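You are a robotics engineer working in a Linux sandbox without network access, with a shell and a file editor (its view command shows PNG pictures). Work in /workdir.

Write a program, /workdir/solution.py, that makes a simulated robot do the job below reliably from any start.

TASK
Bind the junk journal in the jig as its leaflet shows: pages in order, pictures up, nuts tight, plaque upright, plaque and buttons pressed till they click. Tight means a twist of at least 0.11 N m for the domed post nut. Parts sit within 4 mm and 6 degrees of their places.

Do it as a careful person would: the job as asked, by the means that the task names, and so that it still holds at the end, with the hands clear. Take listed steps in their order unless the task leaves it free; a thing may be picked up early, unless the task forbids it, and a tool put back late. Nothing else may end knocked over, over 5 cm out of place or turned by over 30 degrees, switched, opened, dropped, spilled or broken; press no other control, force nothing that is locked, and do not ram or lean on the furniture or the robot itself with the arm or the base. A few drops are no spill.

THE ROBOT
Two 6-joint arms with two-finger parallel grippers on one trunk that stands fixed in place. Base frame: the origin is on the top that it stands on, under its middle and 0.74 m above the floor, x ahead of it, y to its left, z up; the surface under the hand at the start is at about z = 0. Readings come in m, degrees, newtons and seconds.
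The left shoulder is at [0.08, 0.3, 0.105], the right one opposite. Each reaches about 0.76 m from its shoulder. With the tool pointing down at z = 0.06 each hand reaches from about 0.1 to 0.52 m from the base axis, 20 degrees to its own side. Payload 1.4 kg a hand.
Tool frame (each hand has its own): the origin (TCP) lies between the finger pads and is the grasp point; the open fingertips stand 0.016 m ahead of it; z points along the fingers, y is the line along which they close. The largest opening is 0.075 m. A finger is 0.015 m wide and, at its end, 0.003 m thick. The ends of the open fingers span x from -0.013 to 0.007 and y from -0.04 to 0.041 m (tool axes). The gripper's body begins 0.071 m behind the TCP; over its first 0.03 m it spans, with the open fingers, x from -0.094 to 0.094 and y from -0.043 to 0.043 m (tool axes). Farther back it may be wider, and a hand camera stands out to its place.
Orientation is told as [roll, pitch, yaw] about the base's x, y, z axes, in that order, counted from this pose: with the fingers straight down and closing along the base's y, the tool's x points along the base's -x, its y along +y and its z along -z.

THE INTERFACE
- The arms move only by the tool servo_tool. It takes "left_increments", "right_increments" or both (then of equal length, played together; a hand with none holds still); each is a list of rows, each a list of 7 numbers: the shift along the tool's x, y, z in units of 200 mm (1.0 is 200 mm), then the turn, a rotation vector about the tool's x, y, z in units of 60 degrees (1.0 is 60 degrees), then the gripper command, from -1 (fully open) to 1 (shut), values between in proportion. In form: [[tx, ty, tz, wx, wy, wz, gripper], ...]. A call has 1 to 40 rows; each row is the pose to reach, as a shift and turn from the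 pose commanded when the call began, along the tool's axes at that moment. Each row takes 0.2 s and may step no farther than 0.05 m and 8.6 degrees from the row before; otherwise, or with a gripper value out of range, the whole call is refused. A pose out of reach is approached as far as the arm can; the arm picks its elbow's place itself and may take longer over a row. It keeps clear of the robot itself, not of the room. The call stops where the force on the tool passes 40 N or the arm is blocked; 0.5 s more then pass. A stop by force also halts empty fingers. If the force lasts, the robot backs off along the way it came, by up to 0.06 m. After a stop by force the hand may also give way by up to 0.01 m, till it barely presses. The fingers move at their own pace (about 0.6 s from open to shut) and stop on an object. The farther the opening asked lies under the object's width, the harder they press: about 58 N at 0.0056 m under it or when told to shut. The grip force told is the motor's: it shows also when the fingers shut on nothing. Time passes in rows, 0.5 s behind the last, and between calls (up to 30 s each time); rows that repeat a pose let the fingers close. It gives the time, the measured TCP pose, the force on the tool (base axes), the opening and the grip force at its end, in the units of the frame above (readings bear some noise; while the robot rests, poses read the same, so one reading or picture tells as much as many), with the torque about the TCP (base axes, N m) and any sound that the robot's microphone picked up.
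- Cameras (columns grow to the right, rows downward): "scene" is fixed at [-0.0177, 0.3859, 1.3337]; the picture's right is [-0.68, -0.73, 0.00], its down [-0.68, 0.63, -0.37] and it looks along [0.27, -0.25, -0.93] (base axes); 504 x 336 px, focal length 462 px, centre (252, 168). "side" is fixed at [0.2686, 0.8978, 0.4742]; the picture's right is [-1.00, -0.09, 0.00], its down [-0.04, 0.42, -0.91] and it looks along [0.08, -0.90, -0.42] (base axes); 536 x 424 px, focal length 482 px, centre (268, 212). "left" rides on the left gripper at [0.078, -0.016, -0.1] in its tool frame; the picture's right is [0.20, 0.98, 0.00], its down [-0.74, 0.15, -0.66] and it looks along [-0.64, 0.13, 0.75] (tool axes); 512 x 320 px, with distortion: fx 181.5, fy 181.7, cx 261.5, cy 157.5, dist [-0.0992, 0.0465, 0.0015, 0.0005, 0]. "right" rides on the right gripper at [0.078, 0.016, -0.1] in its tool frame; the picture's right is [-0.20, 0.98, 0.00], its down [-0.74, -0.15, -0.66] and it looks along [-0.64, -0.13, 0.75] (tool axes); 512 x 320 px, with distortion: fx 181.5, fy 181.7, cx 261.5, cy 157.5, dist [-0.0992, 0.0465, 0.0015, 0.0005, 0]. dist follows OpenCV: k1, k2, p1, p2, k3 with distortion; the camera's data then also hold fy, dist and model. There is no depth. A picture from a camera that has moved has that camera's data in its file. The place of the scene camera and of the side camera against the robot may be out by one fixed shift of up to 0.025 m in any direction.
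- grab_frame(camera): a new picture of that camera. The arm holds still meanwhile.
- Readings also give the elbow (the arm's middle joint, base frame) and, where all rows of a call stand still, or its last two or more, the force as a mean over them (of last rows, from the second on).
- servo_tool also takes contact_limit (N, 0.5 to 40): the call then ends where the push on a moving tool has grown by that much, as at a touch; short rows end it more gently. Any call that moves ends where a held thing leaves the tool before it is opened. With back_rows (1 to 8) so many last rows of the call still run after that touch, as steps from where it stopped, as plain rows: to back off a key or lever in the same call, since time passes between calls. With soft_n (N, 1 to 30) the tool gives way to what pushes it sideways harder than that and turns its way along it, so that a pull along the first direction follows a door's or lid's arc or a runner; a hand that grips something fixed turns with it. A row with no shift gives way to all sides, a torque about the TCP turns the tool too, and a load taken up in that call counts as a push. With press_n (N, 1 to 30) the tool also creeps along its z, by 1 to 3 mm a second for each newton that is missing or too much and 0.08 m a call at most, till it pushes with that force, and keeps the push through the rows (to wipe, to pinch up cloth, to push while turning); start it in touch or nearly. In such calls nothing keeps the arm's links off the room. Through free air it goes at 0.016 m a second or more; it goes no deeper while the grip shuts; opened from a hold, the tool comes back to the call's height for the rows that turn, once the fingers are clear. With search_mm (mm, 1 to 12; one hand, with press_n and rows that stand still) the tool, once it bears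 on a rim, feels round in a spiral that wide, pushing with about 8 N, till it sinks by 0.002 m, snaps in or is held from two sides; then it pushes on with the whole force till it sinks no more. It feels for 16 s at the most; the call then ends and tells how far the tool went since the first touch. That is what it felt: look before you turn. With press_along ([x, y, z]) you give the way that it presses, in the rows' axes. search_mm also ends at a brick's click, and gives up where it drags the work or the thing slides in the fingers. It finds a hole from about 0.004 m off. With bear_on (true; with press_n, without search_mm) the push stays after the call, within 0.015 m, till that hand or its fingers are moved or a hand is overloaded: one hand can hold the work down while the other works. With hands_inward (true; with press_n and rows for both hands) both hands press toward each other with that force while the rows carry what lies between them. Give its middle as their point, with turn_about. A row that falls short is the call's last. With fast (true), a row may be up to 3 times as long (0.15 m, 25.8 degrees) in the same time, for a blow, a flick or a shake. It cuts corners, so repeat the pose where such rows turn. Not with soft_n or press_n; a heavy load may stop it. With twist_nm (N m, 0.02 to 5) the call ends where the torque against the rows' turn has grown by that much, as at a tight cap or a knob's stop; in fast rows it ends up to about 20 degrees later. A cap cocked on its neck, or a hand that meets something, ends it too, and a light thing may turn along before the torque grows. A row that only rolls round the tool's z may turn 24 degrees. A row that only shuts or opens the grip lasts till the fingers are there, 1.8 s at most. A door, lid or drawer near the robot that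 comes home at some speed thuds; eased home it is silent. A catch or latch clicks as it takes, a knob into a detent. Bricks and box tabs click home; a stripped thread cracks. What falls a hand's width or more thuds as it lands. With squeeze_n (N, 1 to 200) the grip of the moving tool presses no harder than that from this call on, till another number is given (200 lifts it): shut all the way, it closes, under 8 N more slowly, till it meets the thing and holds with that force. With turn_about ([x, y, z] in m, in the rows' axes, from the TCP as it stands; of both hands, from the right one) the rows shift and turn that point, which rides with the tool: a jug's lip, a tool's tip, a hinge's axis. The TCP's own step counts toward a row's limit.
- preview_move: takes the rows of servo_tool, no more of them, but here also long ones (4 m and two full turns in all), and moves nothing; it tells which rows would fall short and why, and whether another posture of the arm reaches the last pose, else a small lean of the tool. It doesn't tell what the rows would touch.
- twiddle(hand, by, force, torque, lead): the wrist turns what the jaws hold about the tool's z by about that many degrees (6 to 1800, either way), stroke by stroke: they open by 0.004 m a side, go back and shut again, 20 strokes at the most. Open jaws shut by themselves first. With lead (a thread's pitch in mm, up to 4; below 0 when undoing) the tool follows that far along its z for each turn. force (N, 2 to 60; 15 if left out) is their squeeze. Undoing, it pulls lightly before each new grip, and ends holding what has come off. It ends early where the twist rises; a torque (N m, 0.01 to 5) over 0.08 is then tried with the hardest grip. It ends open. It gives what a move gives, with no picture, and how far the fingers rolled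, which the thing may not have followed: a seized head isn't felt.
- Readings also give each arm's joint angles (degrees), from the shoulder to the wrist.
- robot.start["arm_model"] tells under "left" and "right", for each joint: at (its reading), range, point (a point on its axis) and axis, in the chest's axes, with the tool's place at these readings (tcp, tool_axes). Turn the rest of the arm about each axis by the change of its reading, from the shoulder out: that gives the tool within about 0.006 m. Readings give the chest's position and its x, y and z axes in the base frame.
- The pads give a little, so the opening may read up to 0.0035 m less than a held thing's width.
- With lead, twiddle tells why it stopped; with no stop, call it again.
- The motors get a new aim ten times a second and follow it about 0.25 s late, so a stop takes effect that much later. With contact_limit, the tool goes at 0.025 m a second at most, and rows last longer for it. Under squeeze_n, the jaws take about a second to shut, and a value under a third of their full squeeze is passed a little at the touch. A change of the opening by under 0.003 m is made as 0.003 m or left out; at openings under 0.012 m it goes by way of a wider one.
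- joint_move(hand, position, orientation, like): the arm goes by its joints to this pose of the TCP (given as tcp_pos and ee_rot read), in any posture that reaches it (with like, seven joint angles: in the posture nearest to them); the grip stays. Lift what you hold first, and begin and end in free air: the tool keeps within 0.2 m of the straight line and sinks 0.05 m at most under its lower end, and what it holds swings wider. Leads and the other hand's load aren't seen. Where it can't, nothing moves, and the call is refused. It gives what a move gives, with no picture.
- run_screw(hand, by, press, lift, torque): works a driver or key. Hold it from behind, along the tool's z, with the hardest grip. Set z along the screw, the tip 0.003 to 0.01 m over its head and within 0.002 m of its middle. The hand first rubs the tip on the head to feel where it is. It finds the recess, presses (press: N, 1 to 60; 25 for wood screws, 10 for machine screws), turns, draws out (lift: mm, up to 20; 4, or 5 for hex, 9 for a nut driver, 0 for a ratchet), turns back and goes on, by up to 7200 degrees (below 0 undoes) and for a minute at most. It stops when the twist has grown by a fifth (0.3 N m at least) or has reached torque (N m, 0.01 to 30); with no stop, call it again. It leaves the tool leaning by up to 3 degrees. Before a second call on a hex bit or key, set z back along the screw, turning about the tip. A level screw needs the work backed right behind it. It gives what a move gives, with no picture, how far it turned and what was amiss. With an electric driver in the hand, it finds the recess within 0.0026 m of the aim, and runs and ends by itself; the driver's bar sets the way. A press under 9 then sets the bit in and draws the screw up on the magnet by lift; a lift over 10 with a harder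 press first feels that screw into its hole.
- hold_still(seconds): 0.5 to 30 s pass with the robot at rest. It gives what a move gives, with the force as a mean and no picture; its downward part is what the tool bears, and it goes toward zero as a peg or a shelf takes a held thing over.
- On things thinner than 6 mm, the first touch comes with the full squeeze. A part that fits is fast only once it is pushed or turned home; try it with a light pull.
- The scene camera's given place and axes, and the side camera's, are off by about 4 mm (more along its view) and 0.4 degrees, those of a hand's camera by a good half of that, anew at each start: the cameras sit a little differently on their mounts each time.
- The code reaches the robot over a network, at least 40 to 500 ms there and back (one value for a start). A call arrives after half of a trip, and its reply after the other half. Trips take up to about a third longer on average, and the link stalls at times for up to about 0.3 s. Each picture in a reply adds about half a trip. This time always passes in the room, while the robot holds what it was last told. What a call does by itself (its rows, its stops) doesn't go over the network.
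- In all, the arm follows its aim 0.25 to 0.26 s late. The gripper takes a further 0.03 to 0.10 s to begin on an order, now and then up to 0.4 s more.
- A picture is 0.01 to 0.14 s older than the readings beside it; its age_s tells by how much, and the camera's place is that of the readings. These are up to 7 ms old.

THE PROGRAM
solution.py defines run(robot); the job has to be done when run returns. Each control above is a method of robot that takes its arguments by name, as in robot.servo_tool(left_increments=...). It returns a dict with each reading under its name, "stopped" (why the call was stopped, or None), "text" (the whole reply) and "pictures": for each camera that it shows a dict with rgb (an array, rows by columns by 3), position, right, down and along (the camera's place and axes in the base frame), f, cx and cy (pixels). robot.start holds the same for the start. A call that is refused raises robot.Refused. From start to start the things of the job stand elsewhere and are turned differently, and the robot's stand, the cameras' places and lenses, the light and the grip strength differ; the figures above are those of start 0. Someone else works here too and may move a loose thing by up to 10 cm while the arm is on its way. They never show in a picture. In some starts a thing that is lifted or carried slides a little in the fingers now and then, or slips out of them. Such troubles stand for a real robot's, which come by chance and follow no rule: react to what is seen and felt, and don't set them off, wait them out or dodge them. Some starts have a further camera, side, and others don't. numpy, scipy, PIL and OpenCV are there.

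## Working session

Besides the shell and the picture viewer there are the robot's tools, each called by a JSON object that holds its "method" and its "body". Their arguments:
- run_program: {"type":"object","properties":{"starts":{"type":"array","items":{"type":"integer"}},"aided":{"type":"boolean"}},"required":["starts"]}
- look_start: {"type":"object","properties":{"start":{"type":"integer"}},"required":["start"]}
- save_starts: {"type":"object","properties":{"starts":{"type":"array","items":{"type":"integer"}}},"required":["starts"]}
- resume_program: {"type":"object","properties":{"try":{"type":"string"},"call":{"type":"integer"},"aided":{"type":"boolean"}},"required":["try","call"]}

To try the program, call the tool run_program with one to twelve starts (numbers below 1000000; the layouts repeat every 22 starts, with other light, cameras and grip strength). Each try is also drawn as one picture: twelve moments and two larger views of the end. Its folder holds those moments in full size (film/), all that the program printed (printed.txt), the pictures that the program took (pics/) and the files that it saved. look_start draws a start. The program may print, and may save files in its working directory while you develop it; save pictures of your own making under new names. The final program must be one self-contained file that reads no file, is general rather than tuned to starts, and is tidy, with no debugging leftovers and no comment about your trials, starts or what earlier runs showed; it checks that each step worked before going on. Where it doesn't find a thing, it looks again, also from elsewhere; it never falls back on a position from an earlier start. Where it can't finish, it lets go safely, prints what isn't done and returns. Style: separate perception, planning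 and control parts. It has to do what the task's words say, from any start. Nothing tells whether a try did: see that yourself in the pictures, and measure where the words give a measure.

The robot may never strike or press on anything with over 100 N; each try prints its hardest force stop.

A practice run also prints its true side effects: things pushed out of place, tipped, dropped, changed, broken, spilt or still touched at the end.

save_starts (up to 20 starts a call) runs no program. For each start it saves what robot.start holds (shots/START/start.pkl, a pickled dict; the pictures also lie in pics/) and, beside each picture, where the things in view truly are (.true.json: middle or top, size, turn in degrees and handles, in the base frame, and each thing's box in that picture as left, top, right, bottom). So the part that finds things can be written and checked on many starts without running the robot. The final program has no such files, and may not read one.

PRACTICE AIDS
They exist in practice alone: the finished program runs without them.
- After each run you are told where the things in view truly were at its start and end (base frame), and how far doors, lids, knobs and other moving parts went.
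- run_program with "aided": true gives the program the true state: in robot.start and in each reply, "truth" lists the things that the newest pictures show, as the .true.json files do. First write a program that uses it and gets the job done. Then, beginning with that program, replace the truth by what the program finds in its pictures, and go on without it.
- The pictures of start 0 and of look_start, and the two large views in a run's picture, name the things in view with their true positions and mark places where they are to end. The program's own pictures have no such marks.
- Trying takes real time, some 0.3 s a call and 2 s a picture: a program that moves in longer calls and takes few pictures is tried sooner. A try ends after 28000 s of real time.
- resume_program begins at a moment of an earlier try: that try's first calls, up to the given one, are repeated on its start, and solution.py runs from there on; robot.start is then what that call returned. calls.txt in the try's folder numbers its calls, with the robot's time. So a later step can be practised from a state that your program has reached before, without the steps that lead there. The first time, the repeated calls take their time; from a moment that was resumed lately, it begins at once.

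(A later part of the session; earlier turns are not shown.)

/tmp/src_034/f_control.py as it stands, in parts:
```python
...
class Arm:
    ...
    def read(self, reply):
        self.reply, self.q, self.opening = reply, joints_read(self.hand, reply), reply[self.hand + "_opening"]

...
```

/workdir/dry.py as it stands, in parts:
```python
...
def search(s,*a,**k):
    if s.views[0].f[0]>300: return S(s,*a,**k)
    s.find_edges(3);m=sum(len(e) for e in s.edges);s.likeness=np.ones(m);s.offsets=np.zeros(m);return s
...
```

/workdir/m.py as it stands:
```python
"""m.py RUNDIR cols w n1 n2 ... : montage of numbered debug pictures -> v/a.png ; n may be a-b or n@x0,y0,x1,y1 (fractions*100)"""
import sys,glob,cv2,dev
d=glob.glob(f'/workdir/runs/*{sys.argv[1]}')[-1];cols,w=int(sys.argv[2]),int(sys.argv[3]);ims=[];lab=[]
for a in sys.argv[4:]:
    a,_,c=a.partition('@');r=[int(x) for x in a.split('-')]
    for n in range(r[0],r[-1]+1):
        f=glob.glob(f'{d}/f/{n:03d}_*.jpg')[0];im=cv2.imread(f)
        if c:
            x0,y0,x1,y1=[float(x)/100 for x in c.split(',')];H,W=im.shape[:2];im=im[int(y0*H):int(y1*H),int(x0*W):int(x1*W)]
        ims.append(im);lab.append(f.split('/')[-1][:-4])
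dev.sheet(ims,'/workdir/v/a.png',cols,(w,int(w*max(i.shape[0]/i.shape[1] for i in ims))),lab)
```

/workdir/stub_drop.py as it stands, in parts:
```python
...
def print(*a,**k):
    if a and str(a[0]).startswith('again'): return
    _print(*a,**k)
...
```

```bash
cd /workdir; cat src/b_vision.py
```

```text
# =============================================================================
# Perception: pictures, shapes, and fitting a shape to its edges
# =============================================================================

UNKNOWN = (np.nan, np.nan, np.nan)


def tones(rgb):
    """Log brightness, warmth and greenness of colours; shadows change only the first."""
    r, g, b = np.moveaxis(np.log(np.asarray(rgb, np.float32) + 12), -1, 0)
    return np.stack([(r + g + b) / 3, r - b, 1.5 * (g - (r + b) / 2)], -1)


def sample(image, uv):
    """Bilinear samples of an image at pixel positions (..., 2)."""
    flat = np.asarray(uv, np.float32).reshape(-1, 2)
    count = len(flat)
    grid = np.resize(flat, (count // 512 + 1, 512, 2))
    out = cv2.remap(image, grid, None, cv2.INTER_LINEAR, borderMode=cv2.BORDER_REPLICATE)
    return out.reshape((-1,) + image.shape[2:])[:count].reshape(np.shape(uv)[:-1] + image.shape[2:])


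def told_pose(picture):
    axes = np.stack([picture["right"], picture["down"], picture["along"]], 1)
    return pose(picture["position"], Rotation.from_matrix(axes).as_matrix())


class View:
    """One picture, its lens, the camera's pose T, and how far off the robot's own parts hide things in it."""

    def __init__(self, picture, T, robot_balls):
        self.rgb = np.ascontiguousarray(picture["rgb"], np.float32)
        self.tones = tones(cv2.GaussianBlur(self.rgb, (0, 0), 0.6))
        self.f = np.array([picture["f"], picture.get("fy", picture["f"])], float)
        self.centre = np.array([picture["cx"], picture["cy"]], float)
        self.lens = np.array(picture.get("dist", np.zeros(5)), float)
        self.size = np.array(self.rgb.shape[1::-1])
        self.T = T
        u, v = np.meshgrid(*(np.arange(1, n + 2, 3) for n in self.size))
        along = self.rays(np.stack([u, v], -1)) @ (robot_balls[:, :3] - self.eye).T
        inside = robot_balls[:, 3] ** 2 - ((robot_balls[:, :3] - self.eye) ** 2).sum(1) + along ** 2
        entry = along - np.sqrt(np.maximum(inside, 0))
        self.robot_depth = np.where((inside > 0) & (entry > 0.012), entry, 9.0).min(1).reshape(u.shape)

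    @property
    def eye(self):
        return self.T[:3, 3]

    def project(self, points):
        d = (np.asarray(points, float) - self.eye) @ self.T[:3, :3]
        depth = np.maximum(d[..., 2], 1e-3)
        x, y = np.clip(d[..., 0] / depth, -3, 3), np.clip(d[..., 1] / depth, -3, 3)
        k1, k2, p1, p2, k3 = self.lens
        r2 = x * x + y * y
        gain = 1 + r2 * (k1 + r2 * (k2 + r2 * k3))
        return np.stack([x * gain + 2 * p1 * x * y + p2 * (r2 + 2 * x * x),
                         y * gain + p1 * (r2 + 2 * y * y) + 2 * p2 * x * y], -1) * self.f + self.centre

    def rays(self, uv):
        K = np.array([[self.f[0], 0, self.centre[0]], [0, self.f[1], self.centre[1]], [0, 0, 1]])
        xy = cv2.undistortPointsIter(np.asarray(uv, float).reshape(-1, 1, 2), K, self.lens, None, None,
                                     (cv2.TERM_CRITERIA_COUNT, 20, 0))[:, 0]
        return unit(np.c_[xy, np.ones(len(xy))] @ self.T[:3, :3].T)

    def open_at(self, uv, distance, border=3):
        """Whether something that far off would be seen at these pixels."""
        cell = np.clip(uv, 0, self.size - 1).astype(int) // 3
        within = ((uv >= border) & (uv <= self.size - 1 - border)).all(-1)
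        return within & (self.robot_depth[cell[..., 1], cell[..., 0]] > distance + 0.004)

    def shows(self, points, border=3):
        return self.open_at(self.project(points), np.linalg.norm(points - self.eye, axis=-1), border)

    def plan(self, T, half, step):
        """The picture as seen square on to the x-y plane of T: rows along x, columns along y."""
        x, y = (np.arange(-round(h / step), round(h / step) + 1) * step for h in half)
        points = apply(T, np.stack(np.broadcast_arrays(x[:, None], y[None], 0.0), -1))
        return sample(self.rgb, self.project(points)), self.shows(points, 1), points


class Block:
    """A box of one colour; `top` is that of its +z face. Edges that are found `by_hue` ignore shadows and gloss."""

    rim = False

    def __init__(self, centre, size, colour, top=None, R=None, edges=True, by_hue=False):
        self.T, self.half = pose(centre, R), np.asarray(size, float) / 2
        self.tones, self.edges, self.by_hue = tones([colour, top or colour]), edges, by_hue

    def outline(self, eye, spacing):
        points, tangents = [], []
        for a in range(3):
            count = int(2 * self.half[a] / spacing)
            b, c = (a + 1) % 3, (a + 2) % 3
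            for sb in (-1, 1):
                for sc in (-1, 1):
                    if count and (sb * eye[b] > self.half[b] or sc * eye[c] > self.half[c]):
                        p = np.zeros((count, 3))
                        p[:, a] = ((np.arange(count) + 0.5) / count * 2 - 1) * self.half[a]
                        p[:, b], p[:, c] = sb * self.half[b], sc * self.half[c]
                        points.append(p)
                        tangents.append(np.tile(np.eye(3)[a], (count, 1)))
        return points, tangents

    def hit(self, eye, rays):
        """Where rays from the eye enter, in ray lengths, and whether that is on the top."""
        with np.errstate(divide="ignore", invalid="ignore"):
            a, b = (-self.half - eye) / rays, (self.half - eye) / rays
        near, far = np.minimum(a, b), np.maximum(a, b)
        entry = near.max(1)
        return np.where((entry < far.min(1)) & (entry > 0), entry, np.inf), (near[:, 2] >= entry) & (eye[2] > 0)


class Card(Block):
    """A thin sheet whose cut edge is a light line."""

    rim = True

    def outline(self, eye, spacing):
        points, tangents = [], []
        for a in (0, 1):
            count = int(2 * self.half[a] / spacing) + 1
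            for side in (-1, 1):
                p = np.zeros((count, 3))
                p[:, a] = ((np.arange(count) + 0.5) / count * 2 - 1) * self.half[a]
                p[:, 1 - a] = side * self.half[1 - a]
                p[:, 2] = 0 if side * eye[1 - a] > self.half[1 - a] else np.sign(eye[2]) * self.half[2]
                points.append(p)
                tangents.append(np.tile(np.eye(3)[a], (count, 1)))
        return points, tangents


class Frame(Card):
    """A light line that is printed round a rectangle."""

    def hit(self, eye, rays):
        return np.full(len(rays), np.inf), np.zeros(len(rays), bool)

    def outline(self, eye, spacing):
        return super().outline(eye, spacing) if eye[2] > 0 else ([], [])


class Wedge(Block):
    """A box whose top rises along x by `slope`; `size` gives its height in the middle."""

    def __init__(self, centre, size, slope, colour):
        super().__init__(centre, size, colour)
        self.slope = slope

    def outline(self, eye, spacing):
        points, tangents = super().outline(eye - Z * self.slope * eye[0], spacing)
        for p, t in zip(points, tangents):
            share = (p[:, 2] / self.half[2] + 1) / 2
            p[:, 2] += share * self.slope * p[:, 0]
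            t[:, 2] += share * self.slope * t[:, 0]
        return points, tangents

    def hit(self, eye, rays):
        shear = np.eye(3) - self.slope * np.outer(Z, X)
        deep = Block((0, 0, 0), 2 * self.half + Z, UNKNOWN)
        entry, top = deep.hit(shear @ eye + Z / 2, rays @ shear.T)
        above = eye[2] + np.where(np.isfinite(entry), entry, 0) * rays[:, 2] > -self.half[2]
        return np.where(above, entry, np.inf), top


class Round(Block):
    """An upright cylinder."""

    def __init__(self, centre, diameter, height, colour, by_hue=False):
        super().__init__(centre, (diameter, diameter, height), colour, by_hue=by_hue)

    def outline(self, eye, spacing):
        r, h = self.half[0], self.half[2]
        a = np.linspace(0, 2 * np.pi, max(12, int(2 * np.pi * r / spacing)), endpoint=False)
        ring = np.stack([np.cos(a), np.sin(a), 0 * a], 1)
        levels = (-h, h) if h > 3e-4 else (h,)
        points, tangents = [r * ring + z * Z for z in levels], [np.cross(Z, ring)] * len(levels)
        count, reach = int(2 * h / spacing), np.hypot(eye[0], eye[1])
        if count and reach > 2 * r:
            for side in (-1, 1):
                b = np.arctan2(eye[1], eye[0]) + side * np.arccos(r / reach)
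                z = ((np.arange(count) + 0.5) / count * 2 - 1) * h
                points.append(r * np.array([np.cos(b), np.sin(b), 0]) + z[:, None] * Z)
                tangents.append(np.tile(Z, (count, 1)))
        return points, tangents

    def hit(self, eye, rays):
        a, b = (rays[:, :2] ** 2).sum(1), rays[:, :2] @ eye[:2]
        with np.errstate(divide="ignore", invalid="ignore"):
            root = np.sqrt(b * b - a * (eye[:2] @ eye[:2] - self.half[0] ** 2))
            low, high = (-self.half[2] - eye[2]) / rays[:, 2], (self.half[2] - eye[2]) / rays[:, 2]
            cap = np.minimum(low, high)
            entry, leave = np.maximum((-b - root) / a, cap), np.minimum((-b + root) / a, np.maximum(low, high))
        return np.where((entry < leave) & (entry > 0), entry, np.inf), (cap >= entry) & (eye[2] > 0)


def cast(eye, points, things, behind):
    """Tones met by the rays from the eye through the points, and how far along; things are (pose, solids)."""
    reach, seen = np.full(len(points), np.inf), np.tile(tones(behind), (len(points), 1))
    for T, solids in things:
        for solid in solids:
            into = inverse(T @ solid.T)
            t, top = solid.hit(apply(into, eye), (points - eye) @ into[:3, :3].T)
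            nearer = t < reach
            reach[nearer], seen[nearer] = t[nearer], solid.tones[top[nearer].astype(int)]
    return seen, reach


class Edges:
    """The edges of a shape that one view should show, with the change of tone expected across each."""

    def __init__(self, view, shape, T, around=(), behind=UNKNOWN, pixels=3.0, hidden_too=False):
        spacing = pixels * norm(T[:3, 3] - view.eye) / view.f[0]
        points, tangents, owner, rim = [np.zeros((0, 3))], [np.zeros((0, 3))], [], []
        for n, solid in enumerate(shape):
            if solid.edges:
                for p, t in zip(*solid.outline(apply(inverse(T @ solid.T), view.eye), spacing)):
                    points.append(apply(solid.T, p))
                    tangents.append(t @ solid.T[:3, :3].T)
                    owner += [n] * len(p)
                    rim += [solid.rim and p[0, 2] == 0] * len(p)
        local, rim = np.vstack(points), np.array(rim, bool)
        points, tangents = apply(T, local), np.vstack(tangents) @ T[:3, :3].T
        rays = points - view.eye
        distance = np.linalg.norm(rays, axis=1)
        across = unit(np.cross(tangents, rays) + 1e-12) * distance[:, None] / view.f[0]
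        side = np.where(rim, 1.5, 0.7)[:, None] * across
        seen, reach = cast(view.eye, np.vstack([points - side, points + side, points]), [(T, shape), *around], behind)
        (before, after, _), reach = np.split(seen, 3), np.split(reach, 3)[2]
        by_hue = np.array([shape[n].by_hue for n in owner], bool)
        weights = np.where(by_hue[:, None], [0, 1, 2], 1).astype(np.float32)
        change = (after - before) * weights
        plain = (np.abs(change).max(1) < 0.02) | (np.isnan(before[:, 0]) & np.isnan(after[:, 0]))
        keep = (reach > np.where(rim, 0.98, 0.996)) & (rim | ~plain) & (hidden_too | view.shows(points))
        uv = view.project(points)
        along = unit(view.project(points + 1e-4 * tangents) - uv + 1e-12)
        normal = np.stack([-along[:, 1], along[:, 0]], 1)
        normal *= np.sign(((view.project(points + across) - uv) * normal).sum(1, keepdims=True))
        self.view, self.local, self.normal, self.rim = view, local[keep], normal[keep], rim[keep]
        self.change = np.where(plain[:, None], 0, change)[keep].astype(np.float32)
        self.by_hue, self.weights, self.distance = by_hue[keep], weights[keep], distance[keep]

    def __len__(self):
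        return len(self.local)

    def likeness(self, change):
        """How well measured changes of tone (points, trials, 3) suit the expected ones: 0 to about 1."""
        expected, change = self.change[:, None], change * self.weights[:, None]
        size = np.sqrt((change ** 2).sum(-1)) + 1e-6
        wanted = np.sqrt((expected ** 2).sum(-1)) + 1e-6
        cosine = np.maximum((change * expected).sum(-1) / (size * wanted), 0)
        known = cosine ** 2 * size / (size + np.minimum(0.25 * wanted, 0.2))
        return np.where(np.isnan(wanted), 0.8 * size / (size + 0.12), known)

    def rim_likeness(self, before, middle, after):
        """The same for a light line, from the brightness on it and on its two sides."""
        rise = np.maximum(middle - np.maximum(before, after), 0) * self.rim[:, None]
        return rise / (rise + 0.07)

    def scores(self, uv, image, width):
        """Likeness at pixel positions (points, trials, 2); hidden ones count as middling."""
        step = width * self.normal[:, None]
        like = self.likeness(sample(image, uv + step) - sample(image, uv - step))
        if self.rim.any():
            like = np.maximum(like, self.rim_likeness(*(sample(image, uv + k * step)[..., 0] for k in (-1.5, 0, 1.5))))
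        return np.where(self.view.open_at(uv, self.distance[:, None], 0), like, 0.15)

    def measure(self, uv, reach):
        """Offset along the normal to the best edge within reach, and its likeness."""
        t = np.arange(-reach - 2.5, reach + 2.51, 0.5)
        along = self.normal[:, ::-1] * [1, -1]
        line = uv[:, None] + t[:, None] * self.normal[:, None]
        colours = sum(sample(self.view.rgb, line + k * along[:, None]) for k in (-1, 0, 1)) / 3
        shade, t, before, after = tones(colours), t[4:-4], colours[:, 2:-6], colours[:, 6:-2]
        contrast = np.where(self.by_hue[:, None, None], np.cross(before, after), after - before)
        step = best_peak(t, np.linalg.norm(contrast, axis=-1), self.likeness(shade[:, 6:-2] - shade[:, 2:-6]))
        light = shade[..., 0]
        line = best_peak(t, colours[:, 4:-4].sum(-1), self.rim_likeness(light[:, :-8], light[:, 4:-4], light[:, 8:]))
        return np.where(line[1] > 0.6 * step[1], [line[0], np.maximum(line[1], step[1])], step)


def best_peak(t, strength, likeness):
    """Per row: place and likeness of the peak of strength that suits best, near ones preferred."""
    peak = (strength[:, 1:-1] >= strength[:, :-2]) & (strength[:, 1:-1] >= strength[:, 2:])
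    best = 1 + np.argmax(likeness[:, 1:-1] * peak * np.exp(-0.5 * (t[1:-1] / t[-1]) ** 2), axis=1)
    rows = np.arange(len(strength))
    a, b, c = (strength[rows, best + k] for k in (-1, 0, 1))
    fine = np.clip((a - c) / np.minimum(2 * (a - 2 * b + c), -1e-6), -0.5, 0.5)
    return t[best] + 0.5 * fine, likeness[rows, best] * peak[rows, best - 1]


def freedoms(shift, degrees, axes=None, pivot=(0, 0, 0)):
    """Expected errors of a pose, as rows of shift and turn: along and about `axes`, turning about `pivot`."""
    axes = np.eye(3) if axes is None else axes
    shifts = [np.r_[s * a, 0, 0, 0] for s, a in zip(np.broadcast_to(shift, 3), axes.T) if s]
    spins = [np.radians(d) * np.r_[np.cross(pivot, a), a] for d, a in zip(np.broadcast_to(degrees, 3), axes.T) if d]
    return np.array(shifts + spins).reshape(-1, 6)


def camera_freedoms(view, T, shift, degrees):
    """The same for an object at T, as they come from a doubt about the camera's pose."""
    return freedoms(shift, degrees, pivot=apply(inverse(T), view.eye))


class Fit:
    """Fits the pose of a shape to one or more views. `loose` holds the expected errors of the guess."""

    def __init__(self, views, shape, guess, loose, around=(), behind=UNKNOWN):
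        self.views, self.shape, self.guess, self.loose = views, shape, guess, loose
        self.around, self.behind = around, behind
        self.x = np.zeros(len(loose))
        self.edges, self.likeness, self.offsets = [], np.zeros(0), np.zeros(0)
        self.information = np.zeros((len(loose), len(loose)))

    @property
    def T(self):
        return self.guess @ nudge(self.x @ self.loose)

    def find_edges(self, pixels):
        found = [Edges(view, self.shape, self.T, self.around, self.behind, pixels) for view in self.views]
        self.edges = [edges for edges in found if len(edges)]

    def pixels(self, edges):
        """Pixel positions of the edge points and their derivatives (points, 2, freedoms)."""
        T = self.T
        moves = self.loose[:, None, :3] + np.cross(self.loose[:, None, 3:], edges.local)
        uv = edges.view.project(apply(T, edges.local))
        return uv, np.moveaxis(edges.view.project(apply(T, edges.local + 0.01 * moves)) - uv, 0, -1) / 0.01

    def search(self, tries=1500, keep=6, pixels=6.0):
        """Looks widely for the pose, from blurred to sharp, and then refines it."""
        self.find_edges(pixels)
        if not self.edges:
            return self
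        rng = np.random.default_rng(0)
        linear = [self.pixels(edges) for edges in self.edges]
        slopes = np.vstack([np.einsum("nik,ni->nk", J, e.normal) for (_, J), e in zip(linear, self.edges)])
        stiffness = slopes.T @ slopes / len(slopes)
        seeds, spread = self.x[None], np.eye(len(self.x))
        for width in (4.0, 3.0, 2.0, 1.4, 1.0):
            if width > 1.5 and np.trace(stiffness) < width ** 2:
                continue
            trials = seeds[np.arange(tries) % len(seeds)]
            trials[len(seeds):] += rng.normal(size=(tries - len(seeds), len(self.x))) @ spread.T
            score = sum(e.scores((uv[..., None] + J @ (trials - self.x).T).transpose(0, 2, 1).astype(np.float32),
                                 cv2.GaussianBlur(e.view.tones, (0, 0), 0.4 * width), width).sum(0)
                        for (uv, J), e in zip(linear, self.edges)) / len(slopes) - 0.003 * (trials ** 2).sum(1)
            order, seeds = np.argsort(-score)[:200], []
            for x in trials[order]:
                if len(seeds) < keep and all((x - s) @ stiffness @ (x - s) > width ** 2 for s in seeds):
                    seeds.append(x)
            seeds, tries = np.array(seeds), max(tries * 2 // 3, 400)
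            spread = np.linalg.cholesky(np.linalg.inv(2 * np.eye(len(self.x)) + stiffness * len(self.x) / width ** 2))
        results = []
        for x in seeds[:3]:
            self.x = x.copy()
            self.refine((2.5, 1.5), pixels)
            results.append((self.match - 0.003 * self.x @ self.x, self.x))
        self.x = max(results, key=lambda result: result[0])[1]
        return self.refine((1.5, 1.5))

    def refine(self, reaches=(4, 3, 2, 1.5, 1.5), pixels=3.0):
        """Draws the shape onto the nearest suitable edges."""
        for n, reach in enumerate(reaches):
            if n % 3 == 0:
                self.find_edges(pixels)
            if not self.edges:
                self.likeness = self.offsets = np.zeros(0)
                return self
            parts = []
            for edges in self.edges:
                uv, J = self.pixels(edges)
                parts.append((np.einsum("nik,ni->nk", J, edges.normal), *edges.measure(uv, reach)))
            slopes, offsets, self.likeness = (np.concatenate(part) for part in zip(*parts))
            step = np.zeros(len(self.x))
            for scale in (0.6 * reach, 0.4 * reach, 0.3 * reach, 0.3 * reach):
                weight = pixels / 3 * self.likeness ** 2 / (1 + ((offsets - slopes @ step) / scale) ** 2) ** 2
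                self.information = slopes.T @ (weight[:, None] * slopes)
                step = np.linalg.solve(self.information + np.eye(len(step)), slopes.T @ (weight * offsets) - self.x)
            self.x, self.offsets = self.x + step, offsets - slopes @ step
        return self

    @property
    def support(self):
        """Per edge point: how well the picture bears it out."""
        return self.likeness * np.exp(-0.5 * (self.offsets / 0.7) ** 2)

    @property
    def match(self):
        return float(self.support.sum() / (len(self.offsets) + 3))


def likelier(near, wide):
    """Of a fit near the guess and one from a wider search: the first, unless the second is clearly better."""
    return wide if wide.match > near.match + 0.07 else near


def scan(view, shape, area, yaws, behind, pixels, count=4):
    """The likeliest places of a shape that stands on the table within area ((x0, x1), (y0, y1))."""
    tile, found = 0.15, []
    image = cv2.GaussianBlur(view.tones, (0, 0), 1.0)
    for x, y, yaw in itertools.product(*(np.arange(low + tile / 2, high + tile / 2, tile) for low, high in area), yaws):
        T = flat_pose((x, y, 0), yaw)
        if (T[:3, 3] - view.eye) @ view.T[:3, 2] < 0.1 or np.abs(view.project(T[:3, 3]) / view.size - 0.5).max() > 0.7:
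            continue
        edges = Edges(view, shape, T, behind=behind, pixels=pixels, hidden_too=True)
        steps = np.arange(-tile / 2, tile / 2, max(2.2 * norm(T[:3, 3] - view.eye) / view.f[0], 0.005))
        shifts = np.array([(a, b, 0) for a in steps for b in steps])
        score = edges.scores(view.project(apply(T, edges.local)[:, None] + shifts), image, 2.0).mean(0)
        found += [(score[k], shifted(T, shifts[k])) for k in np.argsort(-score)[:3]]
    places = []
    for _, T in sorted(found, key=lambda item: -item[0]):
        if len(places) < count and all(apart(T, seen)[0] > 0.018 for seen in places):
            places.append(T)
    return places
```

```bash
cd /workdir; cat dev.py | head -120; cat stub_full.py; grep -h -E "^\S* ?.*(rack|slot)" runs/029_start61/log.txt | tail -8 | cut -c1-220
```

```text
"""development helpers (not part of the final program)"""
import os,re,pickle,json,time,glob
import numpy as np
np.set_printoptions(precision=4,suppress=True,linewidth=170)
def load(ns,*parts):
    for f in sorted(glob.glob('/workdir/src/*.py')):
        if not parts or os.path.basename(f)[0] in parts: exec(compile(open(f).read(),f,'exec'),ns)
def start_no(): return int(re.search(r'start(\d+)',os.getcwd()).group(1))
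JIG={0:(.315,.135),1:(.245,.05),2:(.355,.15),3:(.335,.15),4:(.285,.095),5:(.33,.165),6:(.335,-.275),7:(.30,-.275),8:(.31,.16),9:(.345,.145),10:(.275,.10),11:(.29,.17),12:(.27,.085),13:(.325,.03),14:(.325,-.17),15:(.28,-.255),16:(.34,.05),17:(.315,.145),18:(.29,.135),19:(.33,.04),20:(.275,.085),21:(.29,.15)}
def truth(s): return json.load(open(f'/workdir/shots/{28 if s%22==6 else s%22}/pics/000_scene.true.json'))['things']
def draw(fit,scale=3,crop=True,pad=15,vi=0):
    import cv2
    v=fit.views[vi];im=cv2.resize(np.clip(v.rgb,0,255).astype(np.uint8)[...,::-1],None,fx=scale,fy=scale,interpolation=cv2.INTER_CUBIC).copy()
    k=0;UV=None
    for e in fit.edges:
        s=fit.support[k:k+len(e)] if len(fit.offsets) else np.zeros(len(e));k+=len(e)
        if e.view is not v: continue
        T=fit.T;UV=v.project(e.local@T[:3,:3].T+T[:3,3])
        for (u,w),q in zip(UV,s): cv2.circle(im,(int((u+.5)*scale),int((w+.5)*scale)),1,(0,255,0) if q>.3 else (0,0,255),-1)
    if crop and UV is not None:
        a=np.maximum(UV.min(0)-pad,0)*scale;b=(UV.max(0)+pad)*scale;im=im[int(a[1]):int(b[1]),int(a[0]):int(b[0])]
    return im
def sheet(ims,out,cols=4,size=(400,300),labels=None):
    import cv2
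    rows=-(-len(ims)//cols);M=np.zeros((rows*size[1],cols*size[0],3),np.uint8)
    for k,im in enumerate(ims):
        if im is None or not im.size: continue
        s=min(size[0]/im.shape[1],size[1]/im.shape[0]);im=cv2.resize(im,(max(1,int(im.shape[1]*s)),max(1,int(im.shape[0]*s))),interpolation=cv2.INTER_AREA if s<1 else cv2.INTER_CUBIC)
        y,x=k//cols*size[1],k%cols*size[0];M[y:y+im.shape[0],x:x+im.shape[1]]=im
        if labels:
            for c,t in(((0,0,0),3),((0,255,255),1)): cv2.putText(M,str(labels[k]),(x+2,y+13),0,.45,c,t)
    cv2.imwrite(out,M)
class Rec:
    """records all calls and replies"""
    def __init__(s,robot): s.r=robot;s.start=robot.start;s.Refused=robot.Refused;s.log=[('start',{},robot.start)]
    def __getattr__(s,n):
        def f(**k):
            r=getattr(s.r,n)(**k);s.log.append((n,k,r));return r
        return f
    def save(s): pickle.dump(s.log,open('rec.pkl','wb'))

class Dbg:
    """debug hooks: log file, drawn fits, call counting"""
    def __init__(s,ns,robot=None):
        s.ns=ns;s.n=0;s.t0=time.process_time();s.f=open('log.txt','a');s.robot=robot;os.makedirs('f',exist_ok=True)
        ns.update(note=s.note,show=s.show,show_view=s.show_view)
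    def note(s,*a):
        r=s.robot
        print(f'[{getattr(r,"calls",0)} {getattr(r,"t",0):.0f}s c{time.process_time()-s.t0:.0f}]',*[f'{x:.3f}' if isinstance(x,float) else (np.round(x,4) if isinstance(x,np.ndarray) else x) for x in a],file=s.f,flush=True)
    def show(s,fit,tag,*a):
        import cv2
        s.n+=1;d=s.ns['difference'](fit.guess,fit.T)
        s.note(f'#{s.n} {tag} match {fit.match:.2f}/{len(fit.offsets)} d',(d[:3]*1e3).round(1),np.degrees(d[3:]).round(1),*[x.round(1) if isinstance(x,np.ndarray) else x for x in a])
        cv2.imwrite(f'f/{s.n:03d}_{tag}.jpg',draw(fit,2,False),[1,88])
        if s.ns['DEV'].get('keep',1):
            g=dict(fit.__dict__);g['views']=[s.slim(v) for v in fit.views];g['edges']=[];g['shape']=s.dump(fit.shape);g['around']=[(T,s.dump(x)) for T,x in fit.around]
            pickle.dump(g,open(f'f/{s.n:03d}.pkl','wb'))
    def dump(s,shape): return [(type(x).__name__,x.__dict__) for x in shape]
    def slim(s,v):
        d=dict(v.__dict__);d['rgb']=v.rgb.astype(np.uint8);d.pop('tones');d['robot_depth']=v.robot_depth.astype(np.float16);return d
    def show_view(s,v,tag,*a):
        import cv2
        s.n+=1;s.note(f'#{s.n} {tag}',*a);cv2.imwrite(f'f/{s.n:03d}_{tag}.jpg',v.rgb[...,::-1].astype(np.uint8),[1,92])
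        if s.ns['DEV'].get('keep',1): pickle.dump(dict(views=[s.slim(v)]),open(f'f/{s.n:03d}.pkl','wb'))
def unview(ns,d):
    import cv2
    v=ns['View'].__new__(ns['View']);v.__dict__.update(d);v.rgb=v.rgb.astype(np.float32);v.tones=ns['tones'](cv2.GaussianBlur(v.rgb,(0,0),.6));v.robot_depth=v.robot_depth.astype(float);return v
def unfit(ns,path):
    g=pickle.load(open(path,'rb'));vs=[unview(ns,d) for d in g['views']]
    if 'shape' not in g: return vs[0]
    def sh(L):
        o=[]
        for n,d in L: x=ns[n].__new__(ns[n]);x.__dict__.update(d);o.append(x)
        return o
    f=ns['Fit'](vs,sh(g['shape']),g['guess'],g['loose'],[(T,sh(x)) for T,x in g['around']],g['behind']);f.x=g['x'];return f
class Count:
    """counts calls and logs the replies' remarks"""
    def __init__(s,robot): s.r=robot;s.start=robot.start;s.Refused=robot.Refused;s.calls=0;s.t=0;s.f=open('replies.txt','a');s.last=robot.start
    def __getattr__(s,n):
        def f(**k):
            r=getattr(s.r,n)(**k);s.calls+=1;s.t=r.get('time_s',s.t);s.last=r
            if n!='grab_frame':
                h=k.get('hand') or ('left' if 'left_increments' in k else 'right')
                odd=[l for l in r['text'].splitlines() if not re.match(r'(left|right|chest|time)[_ ][a-z_ \']+:',l)]
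                print(s.calls,n,h,{a:(len(b) if a.endswith('ments') else b) for a,b in k.items()},'t',s.t,'stop',r['stopped'],'p',r[h+'_tcp_pos'],'F',r[h+'_wrist_force'],'M',r[h+'_wrist_torque'],'o',r[h+'_opening'],r[h+'_gripper_force'],odd,file=s.f,flush=True)
            return r
        return f
def harness(ns,robot,main):
    import traceback
    robot=Count(robot);d=Dbg(ns,robot)
    try: main(robot)
    except Exception:
        t=traceback.format_exc();d.note(t);print(t.splitlines()[-1])
    print('calls',robot.calls,'t',robot.t,'cpu',round(time.process_time()-d.t0))

# ---- checkpoints: the program's state at a call, for resume_program
import io
class _P(pickle.Pickler):
    def __init__(s,f,ns,robot): super().__init__(f);s.ns=ns;s.robot=robot
    def persistent_id(s,o):
        if o is s.robot: return ('robot',)
        if isinstance(o,type) and s.ns.get(o.__name__) is o and not o.__module__.startswith(('scipy','numpy')): return ('class',o.__name__)
class _U(pickle.Unpickler):
    def __init__(s,f,ns,robot): super().__init__(f);s.ns=ns;s.robot=robot
    def persistent_load(s,p): return s.robot if p[0]=='robot' else s.ns[p[1]]
def save(ns,robot,state,tag):
    os.makedirs('ck',exist_ok=True)
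    last=robot.last
    with open(f'ck/{tag}_{robot.calls}.pkl','wb') as f: _P(f,ns,robot).dump(state)
    ns['note']('checkpoint',tag,robot.calls)
def restore(ns,robot,run,tag):
    path=sorted(glob.glob(f'/workdir/runs/{run}/ck/{tag}_*.pkl'))[-1]
    if robot is not None and hasattr(robot,'calls'): robot.calls=int(re.search(r'_(\d+).pkl',path)[1])
    return _U(open(path,'rb'),ns,robot).load()
import os;os.environ['OPENBLAS_NUM_THREADS']='1'
import sys;sys.path.insert(0,'/workdir')
import dev
DEV={}
dev.load(globals());cv2.setNumThreads(1)
whole=run
def main(robot):
    DEV['checkpoint']=lambda state,tag:dev.save(globals(),robot,state,tag)
    whole(robot)
def run(robot): dev.harness(globals(),robot,main)
[391 901s c34] #91 rack match 0.55/280 d [ 0.7 -1.5  1.5] [ 0.2  0.1 -0.1]
[391 901s c34] #92 slot match 0.55/95 d [-0.  -0.3 -0. ] [ 0. -0.  0.] 5
[431 996s c37] #100 rack match 0.42/291 d [ 0.8 -0.3  2.8] [ 0.3 -0.2 -0.4]
[431 996s c37] #101 slot match 0.43/21 d [-0.  -0.  -0.5] [-0.   0.4  0. ] 7
[473 1085s c40] #110 rack match 0.50/177 d [-0.6  1.3  1.3] [0.1 0.  0. ]
[473 1085s c40] #111 slot match 0.45/92 d [0.  0.1 0. ] [-0.  0. -0.] 3
[517 1185s c42] #120 rack match 0.55/110 d [-1.8 -0.4  0.9] [-0.1 -0.1  0.1]
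[517 1185s c42] #121 slot match 0.55/43 d [-0.  -0.1  0.1] [-0.  0. -0.] 10
```

```bash
cd /workdir; cat > t62.py <<'E'
import re,glob,numpy as np
rows=[]
for f in sorted(glob.glob('runs/02[4-9]_start*/log.txt')):
    L=open(f).read().splitlines()
    for a,b in zip(L,L[1:]):
        m=re.search(r'#(\d+) rack match ([\d.]+)/(\d+)',a);n=re.search(r'slot match ([\d.]+)/(\d+).* (\d+)$',b)
        if m and n: rows.append((f.split('/')[1],int(m[1]),float(m[2]),int(m[3]),float(n[1]),int(n[2]),int(n[3])))
print(len(rows))
for r in rows:
    if r[2]<0.4 or r[4]<0.35 or r[3]<60 or r[5]<15: print(r)
E
python t62.py; grep -n "" runs/034_start70/calls.txt | sed -n '505,560p' | cut -c1-110
```

```text
253
('024_start44', 88, 0.43, 377, 0.33, 37, 5)
('024_start45', 82, 0.52, 341, 0.32, 93, 2)
('024_start45', 88, 0.33, 293, 0.21, 83, 2)
('024_start45', 103, 0.06, 360, 0.17, 89, 5)
('024_start48', 97, 0.38, 270, 0.54, 49, 7)
('024_start48', 110, 0.49, 280, 0.3, 33, 3)
('024_start48', 121, 0.32, 120, 0.39, 36, 10)
('024_start49', 26, 0.69, 504, 0.34, 94, 0)
('024_start49', 61, 0.64, 465, 0.33, 95, 1)
('024_start53', 98, 0.37, 270, 0.54, 47, 7)
('024_start53', 119, 0.31, 113, 0.38, 37, 10)
('024_start54', 59, 0.38, 297, 0.46, 83, 1)
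('024_start54', 80, 0.35, 295, 0.49, 83, 2)
('024_start54', 112, 0.31, 210, 0.43, 79, 3)
('029_start55', 108, 0.5, 306, 0.27, 17, 3)
('029_start56', 107, 0.45, 315, 0.33, 19, 3)
('029_start60', 77, 0.38, 365, 0.42, 66, 2)
('029_start60', 86, 0.37, 391, 0.39, 61, 5)
('029_start60', 105, 0.43, 279, 0.31, 32, 3)
('029_start60', 115, 0.36, 110, 0.52, 42, 10)
('029_start64', 62, 0.67, 417, 0.22, 96, 1)
```

```bash
cd /workdir; ls runs/034_start70/pics | tail -24 | tr '\n' ' '; ls runs/024_start48/ck | tr '\n' ' '; cat t50.py; python m.py 024_start48 2 700 121 122; cat runs/034_start70/pics/519_right.json | head -c 900
```

```text
505_right.json 505_right.png 507_right.json 507_right.png 515_right.json 515_right.png 519_right.json 519_right.png 524_right.json 524_right.png 527_right.json 527_right.png 532_right.json 532_right.png 535_right.json 535_right.png 540_right.json 540_right.png 544_right.json 544_right.png 549_right.json 549_right.png 552_right.json 552_right.png p0_543.pkl p1_566.pkl p2_585.pkl p3_616.pkl p4_693.pkl p5_757.pkl p6_781.pkl p7_825.pkl s0_41.pkl s10_486.pkl s11_541.pkl s1_92.pkl s2_136.pkl s3_179.pkl s4_227.pkl s5_268.pkl s6_308.pkl s7_348.pkl s8_388.pkl s9_440.pkl import sys,dev,time,pickle
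DEV={};note=show=show_view=lambda *a:None
dev.load(globals())
def state(run,tag):
    lk=dev.restore(globals(),None,run,tag);return lk.place,lk.bench
if __name__=='__main__':
    pl,b=state('029_start61','p4');M=pl.rig.models
    f=dev.unfit(globals(),'runs/029_start61/f/163.pkl');part=Part('nut',f.T)
    print(part.T.round(3),b.jig[:3,3],b.tray[:3,3],yaw_of(b.tray))
    seat=seat_of(b,'nut',POSTS[1])
    for hand,model in M.items():
        merits,grasps=zip(*grasp_options(model,b,'nut',part.T,seat))
        holds=np.array([g.hold.T for g in grasps]);tools=part.T@holds
        q=model.joints(tools);room=joint_room(q)
        sp=work_space(model,b,part_middle(part),.02)
        print(hand,len(grasps),(room>2).sum(),len(sp.boxes))
        ok=room>2
        G=sp.gaps(q[ok]);fit=fitness(sp,tools[ok])
        o=np.argsort(-G.min(1))[:25]
        for k in o:
            T=tools[ok][k];print('z',T[:3,2].round(2),'x',T[:3,0].round(2),'tip',(apply(holds[ok][k],.016*Z)*1e3).round(1),'q',q[ok][k].round(),'room',room[ok][k].round(),'gap',(G[k].min()*1e3).round(1),G[k].argmin(),'fit',fit[k].round(2))
        for k,x in enumerate(sp.boxes): print(k,x.T[:3,3].round(3),x.half.round(3))
        break
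{"position": [0.3593, -0.3943, 0.1435], "right": [-0.8011, 0.5051, 0.321], "down": [0.273, -0.1688, 0.947], "along": [0.5326, 0.8464, -0.0028], "f": 181.5, "cx": 261.5, "cy": 157.5, "fy": 181.7, "dist": [-0.0992, 0.0465, 0.0015, 0.0005, 0], "model": "radial", "age_s": 0.124}
```

View /workdir/v/a.png

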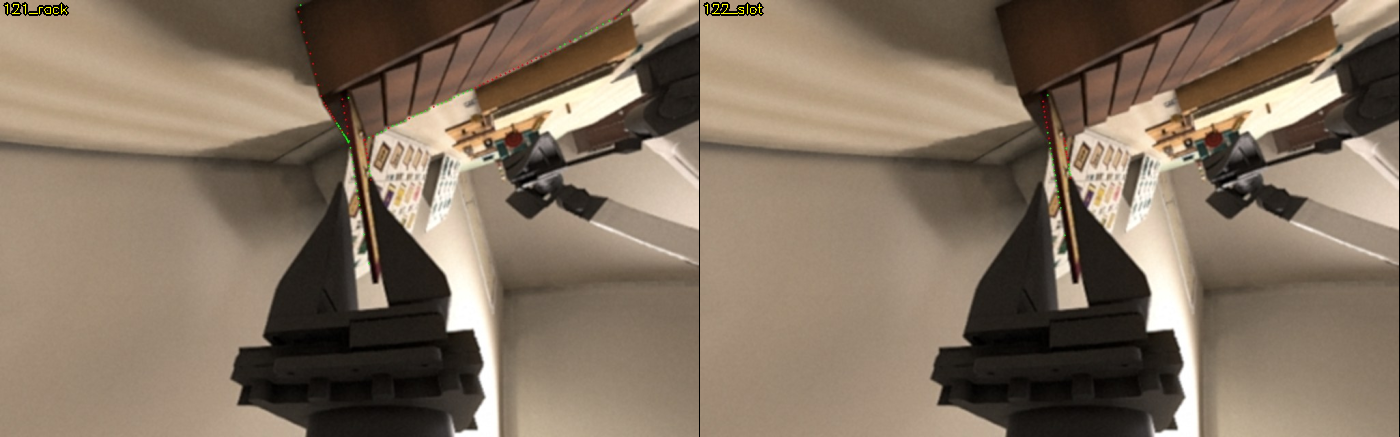

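```bash
cd /workdir; cat t32.py; echo ------; cat t53.py; echo -----; cat stub_prev.py; echo ----; cat t61.py; ls runs | grep -E "start(3|25|47|69)$"
```

```text
from t24 import *
from t28 import mkbench
import time
O=pickle.load(open('hints_all.pkl','rb'))
def setup(s):
    pl=dev.restore(globals(),None,rundir(s).split('/')[-1],'cal');b=pl.bench;b.mounted=[];b.tray=O[s][0];b.laid=list(LEAFLET_ORDER);b.leans={};b.hints=[]
    for h in sorted((Hint(*h) for h in O[s][1]),key=lambda h:-h.strength):
        if all(apart(h.T,k.T)[0]>.015 for k in b.hints if k.look==h.look): b.hints.append(h)
    return pl,b
def parts_of(s,b):
    P=list(b.tray_parts())
    for look,kind,n in(('brass','nut',2),('plaque','plaque',1),('button','button',2)):
        H=[h for h in b.hints if h.look==look and all(norm((h.T-p.T)[:2,3])>.01 for p in b.tray_parts())][:n]
        for h in H:
            T=resting(b,kind,h.T)
            for d in data:
                if d[0]==s and d[2]=='s' and norm((d[4]-h.T)[:2,3])<.015: T=locate_lying(d[3],b,'nut',h.T).T;break
            P.append(Part(kind,T))
    return P
if __name__=='__main__':
  for s in ([int(a) for a in sys.argv[1:]] or STARTS):
    pl,b=setup(s);M=pl.rig.models;txt=[];t0=time.time()
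    for part,(kind,spot) in zip(parts_of(s,b),PART_ORDER):
        assert kind==part.kind
        seat=seat_of(b,kind,spot);t=f'{kind[0]}:'
        for it in range(6):
            g=plan_grasp(M,b,part,seat)
            if g is None:
                h,on,way=plan_shove(M,b,part);t+=f'SHOVE{way[:2].round(2)}';b.forget(LOOKS[kind],part_middle(part));part=Part(kind,shifted(part.T,way));continue
            tool=part.T@g.hold.T;tip=apply(g.hold.T,.016*Z)
            b.hints=[h for h in b.hints if norm(h.T[:2,3]-part_middle(part)[:2])>.011]
            if g.final: t+=f'{g.hold.hand[0]}{tip[2]*1e3:.0f}'+(f'a{norm(tip[:2])*1e3:.0f}' if norm(tip[:2])>1e-4 else '')+('W' if g.width>.04 else '')+(f'L{np.degrees(np.arcsin(-tool[2,0])):.0f}' if abs(tool[2,0])>.05 else '')+f'({best_seat(M[g.hold.hand],b,kind,seat,g.hold.T,g.width)[1]:.1f})';break
            t+=f'[t{tilt_of(part.T):.0f} {g.hold.hand[0]} lean{np.degrees(np.arcsin(-tool[2,0])):.0f} z{tip[2]*1e3:.0f}'
            try: T=plan_set_down(M,b,part,g,seat)
            except Trouble: t+='NODOWN';break
            t+=f'>t{tilt_of(T):.0f} z{T[2,3]*1e3:.0f} {(T-b.jig)[:2,3].round(2)}]';part=Part(kind,level(T) if tilt_of(T)<45 else T)
        b.mounted.append(Part(kind,seat));txt.append(t)
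    print(s,*txt,f'{time.time()-t0:.0f}s')
------
from t51 import *
def chain(pl,b,part):
    M=pl.rig.models;kind=part.kind;seat=seat_for(b,kind);t=''
    for it in range(6):
        g=plan_grasp(M,b,part,seat)
        if g is None:
            try: h,on,way=plan_shove(M,b,part)
            except Trouble: return t+'NODRAG'
            t+=f'[drag {h[0]} z{on[:3,2].round(2)} {way[:2].round(2)}]';part=Part(kind,shifted(part.T,way));continue
        tool=part.T@g.hold.T;tip=apply(g.hold.T,.016*Z)
        t+=f'[{g.hold.hand[0]} z{tool[:3,2].round(2)} tip{(tip*1e3).round(1)} w{g.width}'
        if g.final: return t+' FINAL]'
        try: T=plan_set_down(M,b,part,g,seat)
        except Trouble: return t+'NODOWN'
        t+=f'>t{tilt_of(T):.0f} {T[:2,3].round(2)}]';part=Part(kind,level(T) if tilt_of(T)<45 else T)
    return t+'LONG'
if __name__=='__main__':
    pl,b=state('029_start61','p4');t0=time.time()
    for n in(163,168):
        part=Part('nut',dev.unfit(globals(),f'runs/029_start61/f/{n}.pkl').T);b.forget('brass',part_middle(part),.08);print(chain(pl,b,part),time.time()-t0)
    for lay,run,kind,T in sum((pickle.load(open(f'/tmp/bad{k}.pkl','rb')) for k in(0,1)),[]):
        pl,b=state(run,'p4');fixup(pl);b.hints=[h for h in b.likely_hints() if apart(h.T,T)[0]>.04]
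        print(lay,kind,T[:2,3].round(3),chain(pl,b,Part(kind,T)),flush=True)
-----
import os;os.environ['OPENBLAS_NUM_THREADS']='1'
import sys;sys.path.insert(0,'/workdir')
import dev,pickle,re
DEV={}
dev.load(globals());cv2.setNumThreads(1)
def main(robot):
    N=dev.start_no();rng=np.random.default_rng(N);rig=Rig(robot);hand=HANDS[N%2];arm=rig.arms[hand];m=arm.model
    rig.arms[other(hand)].rise(-60)
    arm.grip(0.03);q0=arm.q.copy();T0=forward(hand,q0);carried=hand_balls(hand,.03)
    trunk=[Box(pose(),(0.05,0.05,0.065)),Box(pose((-0.1,0,0.5)),(0.133,0.035,0.5))]
    sp=Space(m,carried,trunk,own_gap=0);out=[];base=arm_base(hand)
    while len(out)<700:
        R=Rotation.random(random_state=rng.integers(1<<30)).as_matrix()
        if R[2,2]>-.55 and rng.random()<.9 or R[2,2]>.3: continue
        c=base*[1,1,0] if rng.random()<.7 else np.zeros(3);a=rng.uniform(-100,100)
        u=turn(Z,a)@X;z=rng.uniform(.015,.09) if rng.random()<.8 else rng.uniform(.09,.3)
        Ts=pose(c+np.arange(.36,.03,-.004)[:,None]*u+z*Z,R);q=m.joints(Ts);ok=joint_room(q)>3
        g=np.where(ok,sp.gaps(q).min(1),np.nan)
        far=np.flatnonzero(g>.06)
        if not len(far): continue
        i=far[-1];j=i
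        while j+1<len(g) and j-i<25 and ok[j+1] and g[j]>-.02: j+=1
        if j==i or g[j]>.02 or np.abs(np.diff(q[i:j+1],axis=0)).max()>12: continue
        lead=np.linspace(q0,q[i],15)[1:-1]
        if sp.gaps(lead).min()<.055: continue
        Q=np.vstack([lead,q[i:j+1]]);rows=[]
        for x in Q:
            d=difference(T0,forward(hand,x));rows.append([*(d[:3]/.2).tolist(),*(np.degrees(d[3:])/60).tolist(),.2])
        try: t=robot.r.preview_move(**{hand+'_increments':rows})['text']
        except robot.Refused as e: t='REFUSED '+str(e)
        out.append((hand,Q,t))
    pickle.dump(out,open('prev.pkl','wb'))
def run(robot): dev.harness(globals(),robot,main)
----
from t59 import *
S=[];L=[]
for hand,Q,k,why,s,a in rows:
    if k is None: S+=[(hand,q) for q in Q[13:][::-1][:9:4]];L+=[1]*len(Q[13:][::-1][:9:4])
    elif 'body' in why and k>13: S+=[(hand,Q[k-1]),(hand,Q[k])];L+=[1,-1]
L=np.array(L);O=[];I=[];Fo=[]
for h,q in S:
    o,f,i=arm_balls(M[h],q,hand_balls(h,.03));mir=np.array([1,-MIRROR[h],1,1]);O.append(o*mir);I.append(i*mir);Fo.append(f*mir)
O,I,Fo=map(np.array,(O,I,Fo));n=O.shape[1]-3
up=np.array([ball_gap(O[:,:n],I[:,k:k+1]) for k in range(6)]).T
def comps(p):
    return np.stack([Box(pose((.06+p[0],.3,0)),p[1:4]).gap(O)-p[4],
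      ball_gap(O,np.broadcast_to(np.array([[.06,.3,.02,p[5]],[.06,.3,.06,p[6]]]),(len(O),2,4))),
      (up-p[7:13]).min(1),
      Box(pose(),(p[13],p[14],.065)).gap(O)-p[15],Box(pose((-.1,0,.5)),(p[16],p[17],.5)).gap(O)],1)
def res(p):
    g=comps(p).min(1);return np.r_[np.maximum(0.001-L*g,0)*1e3,(p-p0)*30]
p0=np.array([0,.037,.1,.02,.015,.05,.05,*[.01]*6,.05,.05,0,.133,.035])
r=least_squares(res,p0,loss='soft_l1',x_scale=.01);p=r.x;print((p*1e3).round())
C=comps(p);g=C.min(1)
for c in range(5):
    m=C.argmin(1)==c
    print(c,'stop',(m&(L<0)).sum(),(np.percentile(g[m&(L<0)],[50,75,90,97,100])*1e3).round(1),'free',(np.percentile(g[m&(L>0)],[0,3,10,25])*1e3).round(1))
m=(L<0)&(g>.012)
for k in np.flatnonzero(m)[::3][:12]:
    T=M[S[k][0]].tool(S[k][1]);print(round(g[k]*1e3),C[k].argmin(),S[k][0][0],S[k][1].round().astype(int),T[:3,3].round(2),T[:3,2].round(1),T[:3,0].round(1))
013_start25
014_start25
016_start3
024_start47
030_start3
034_start69
```

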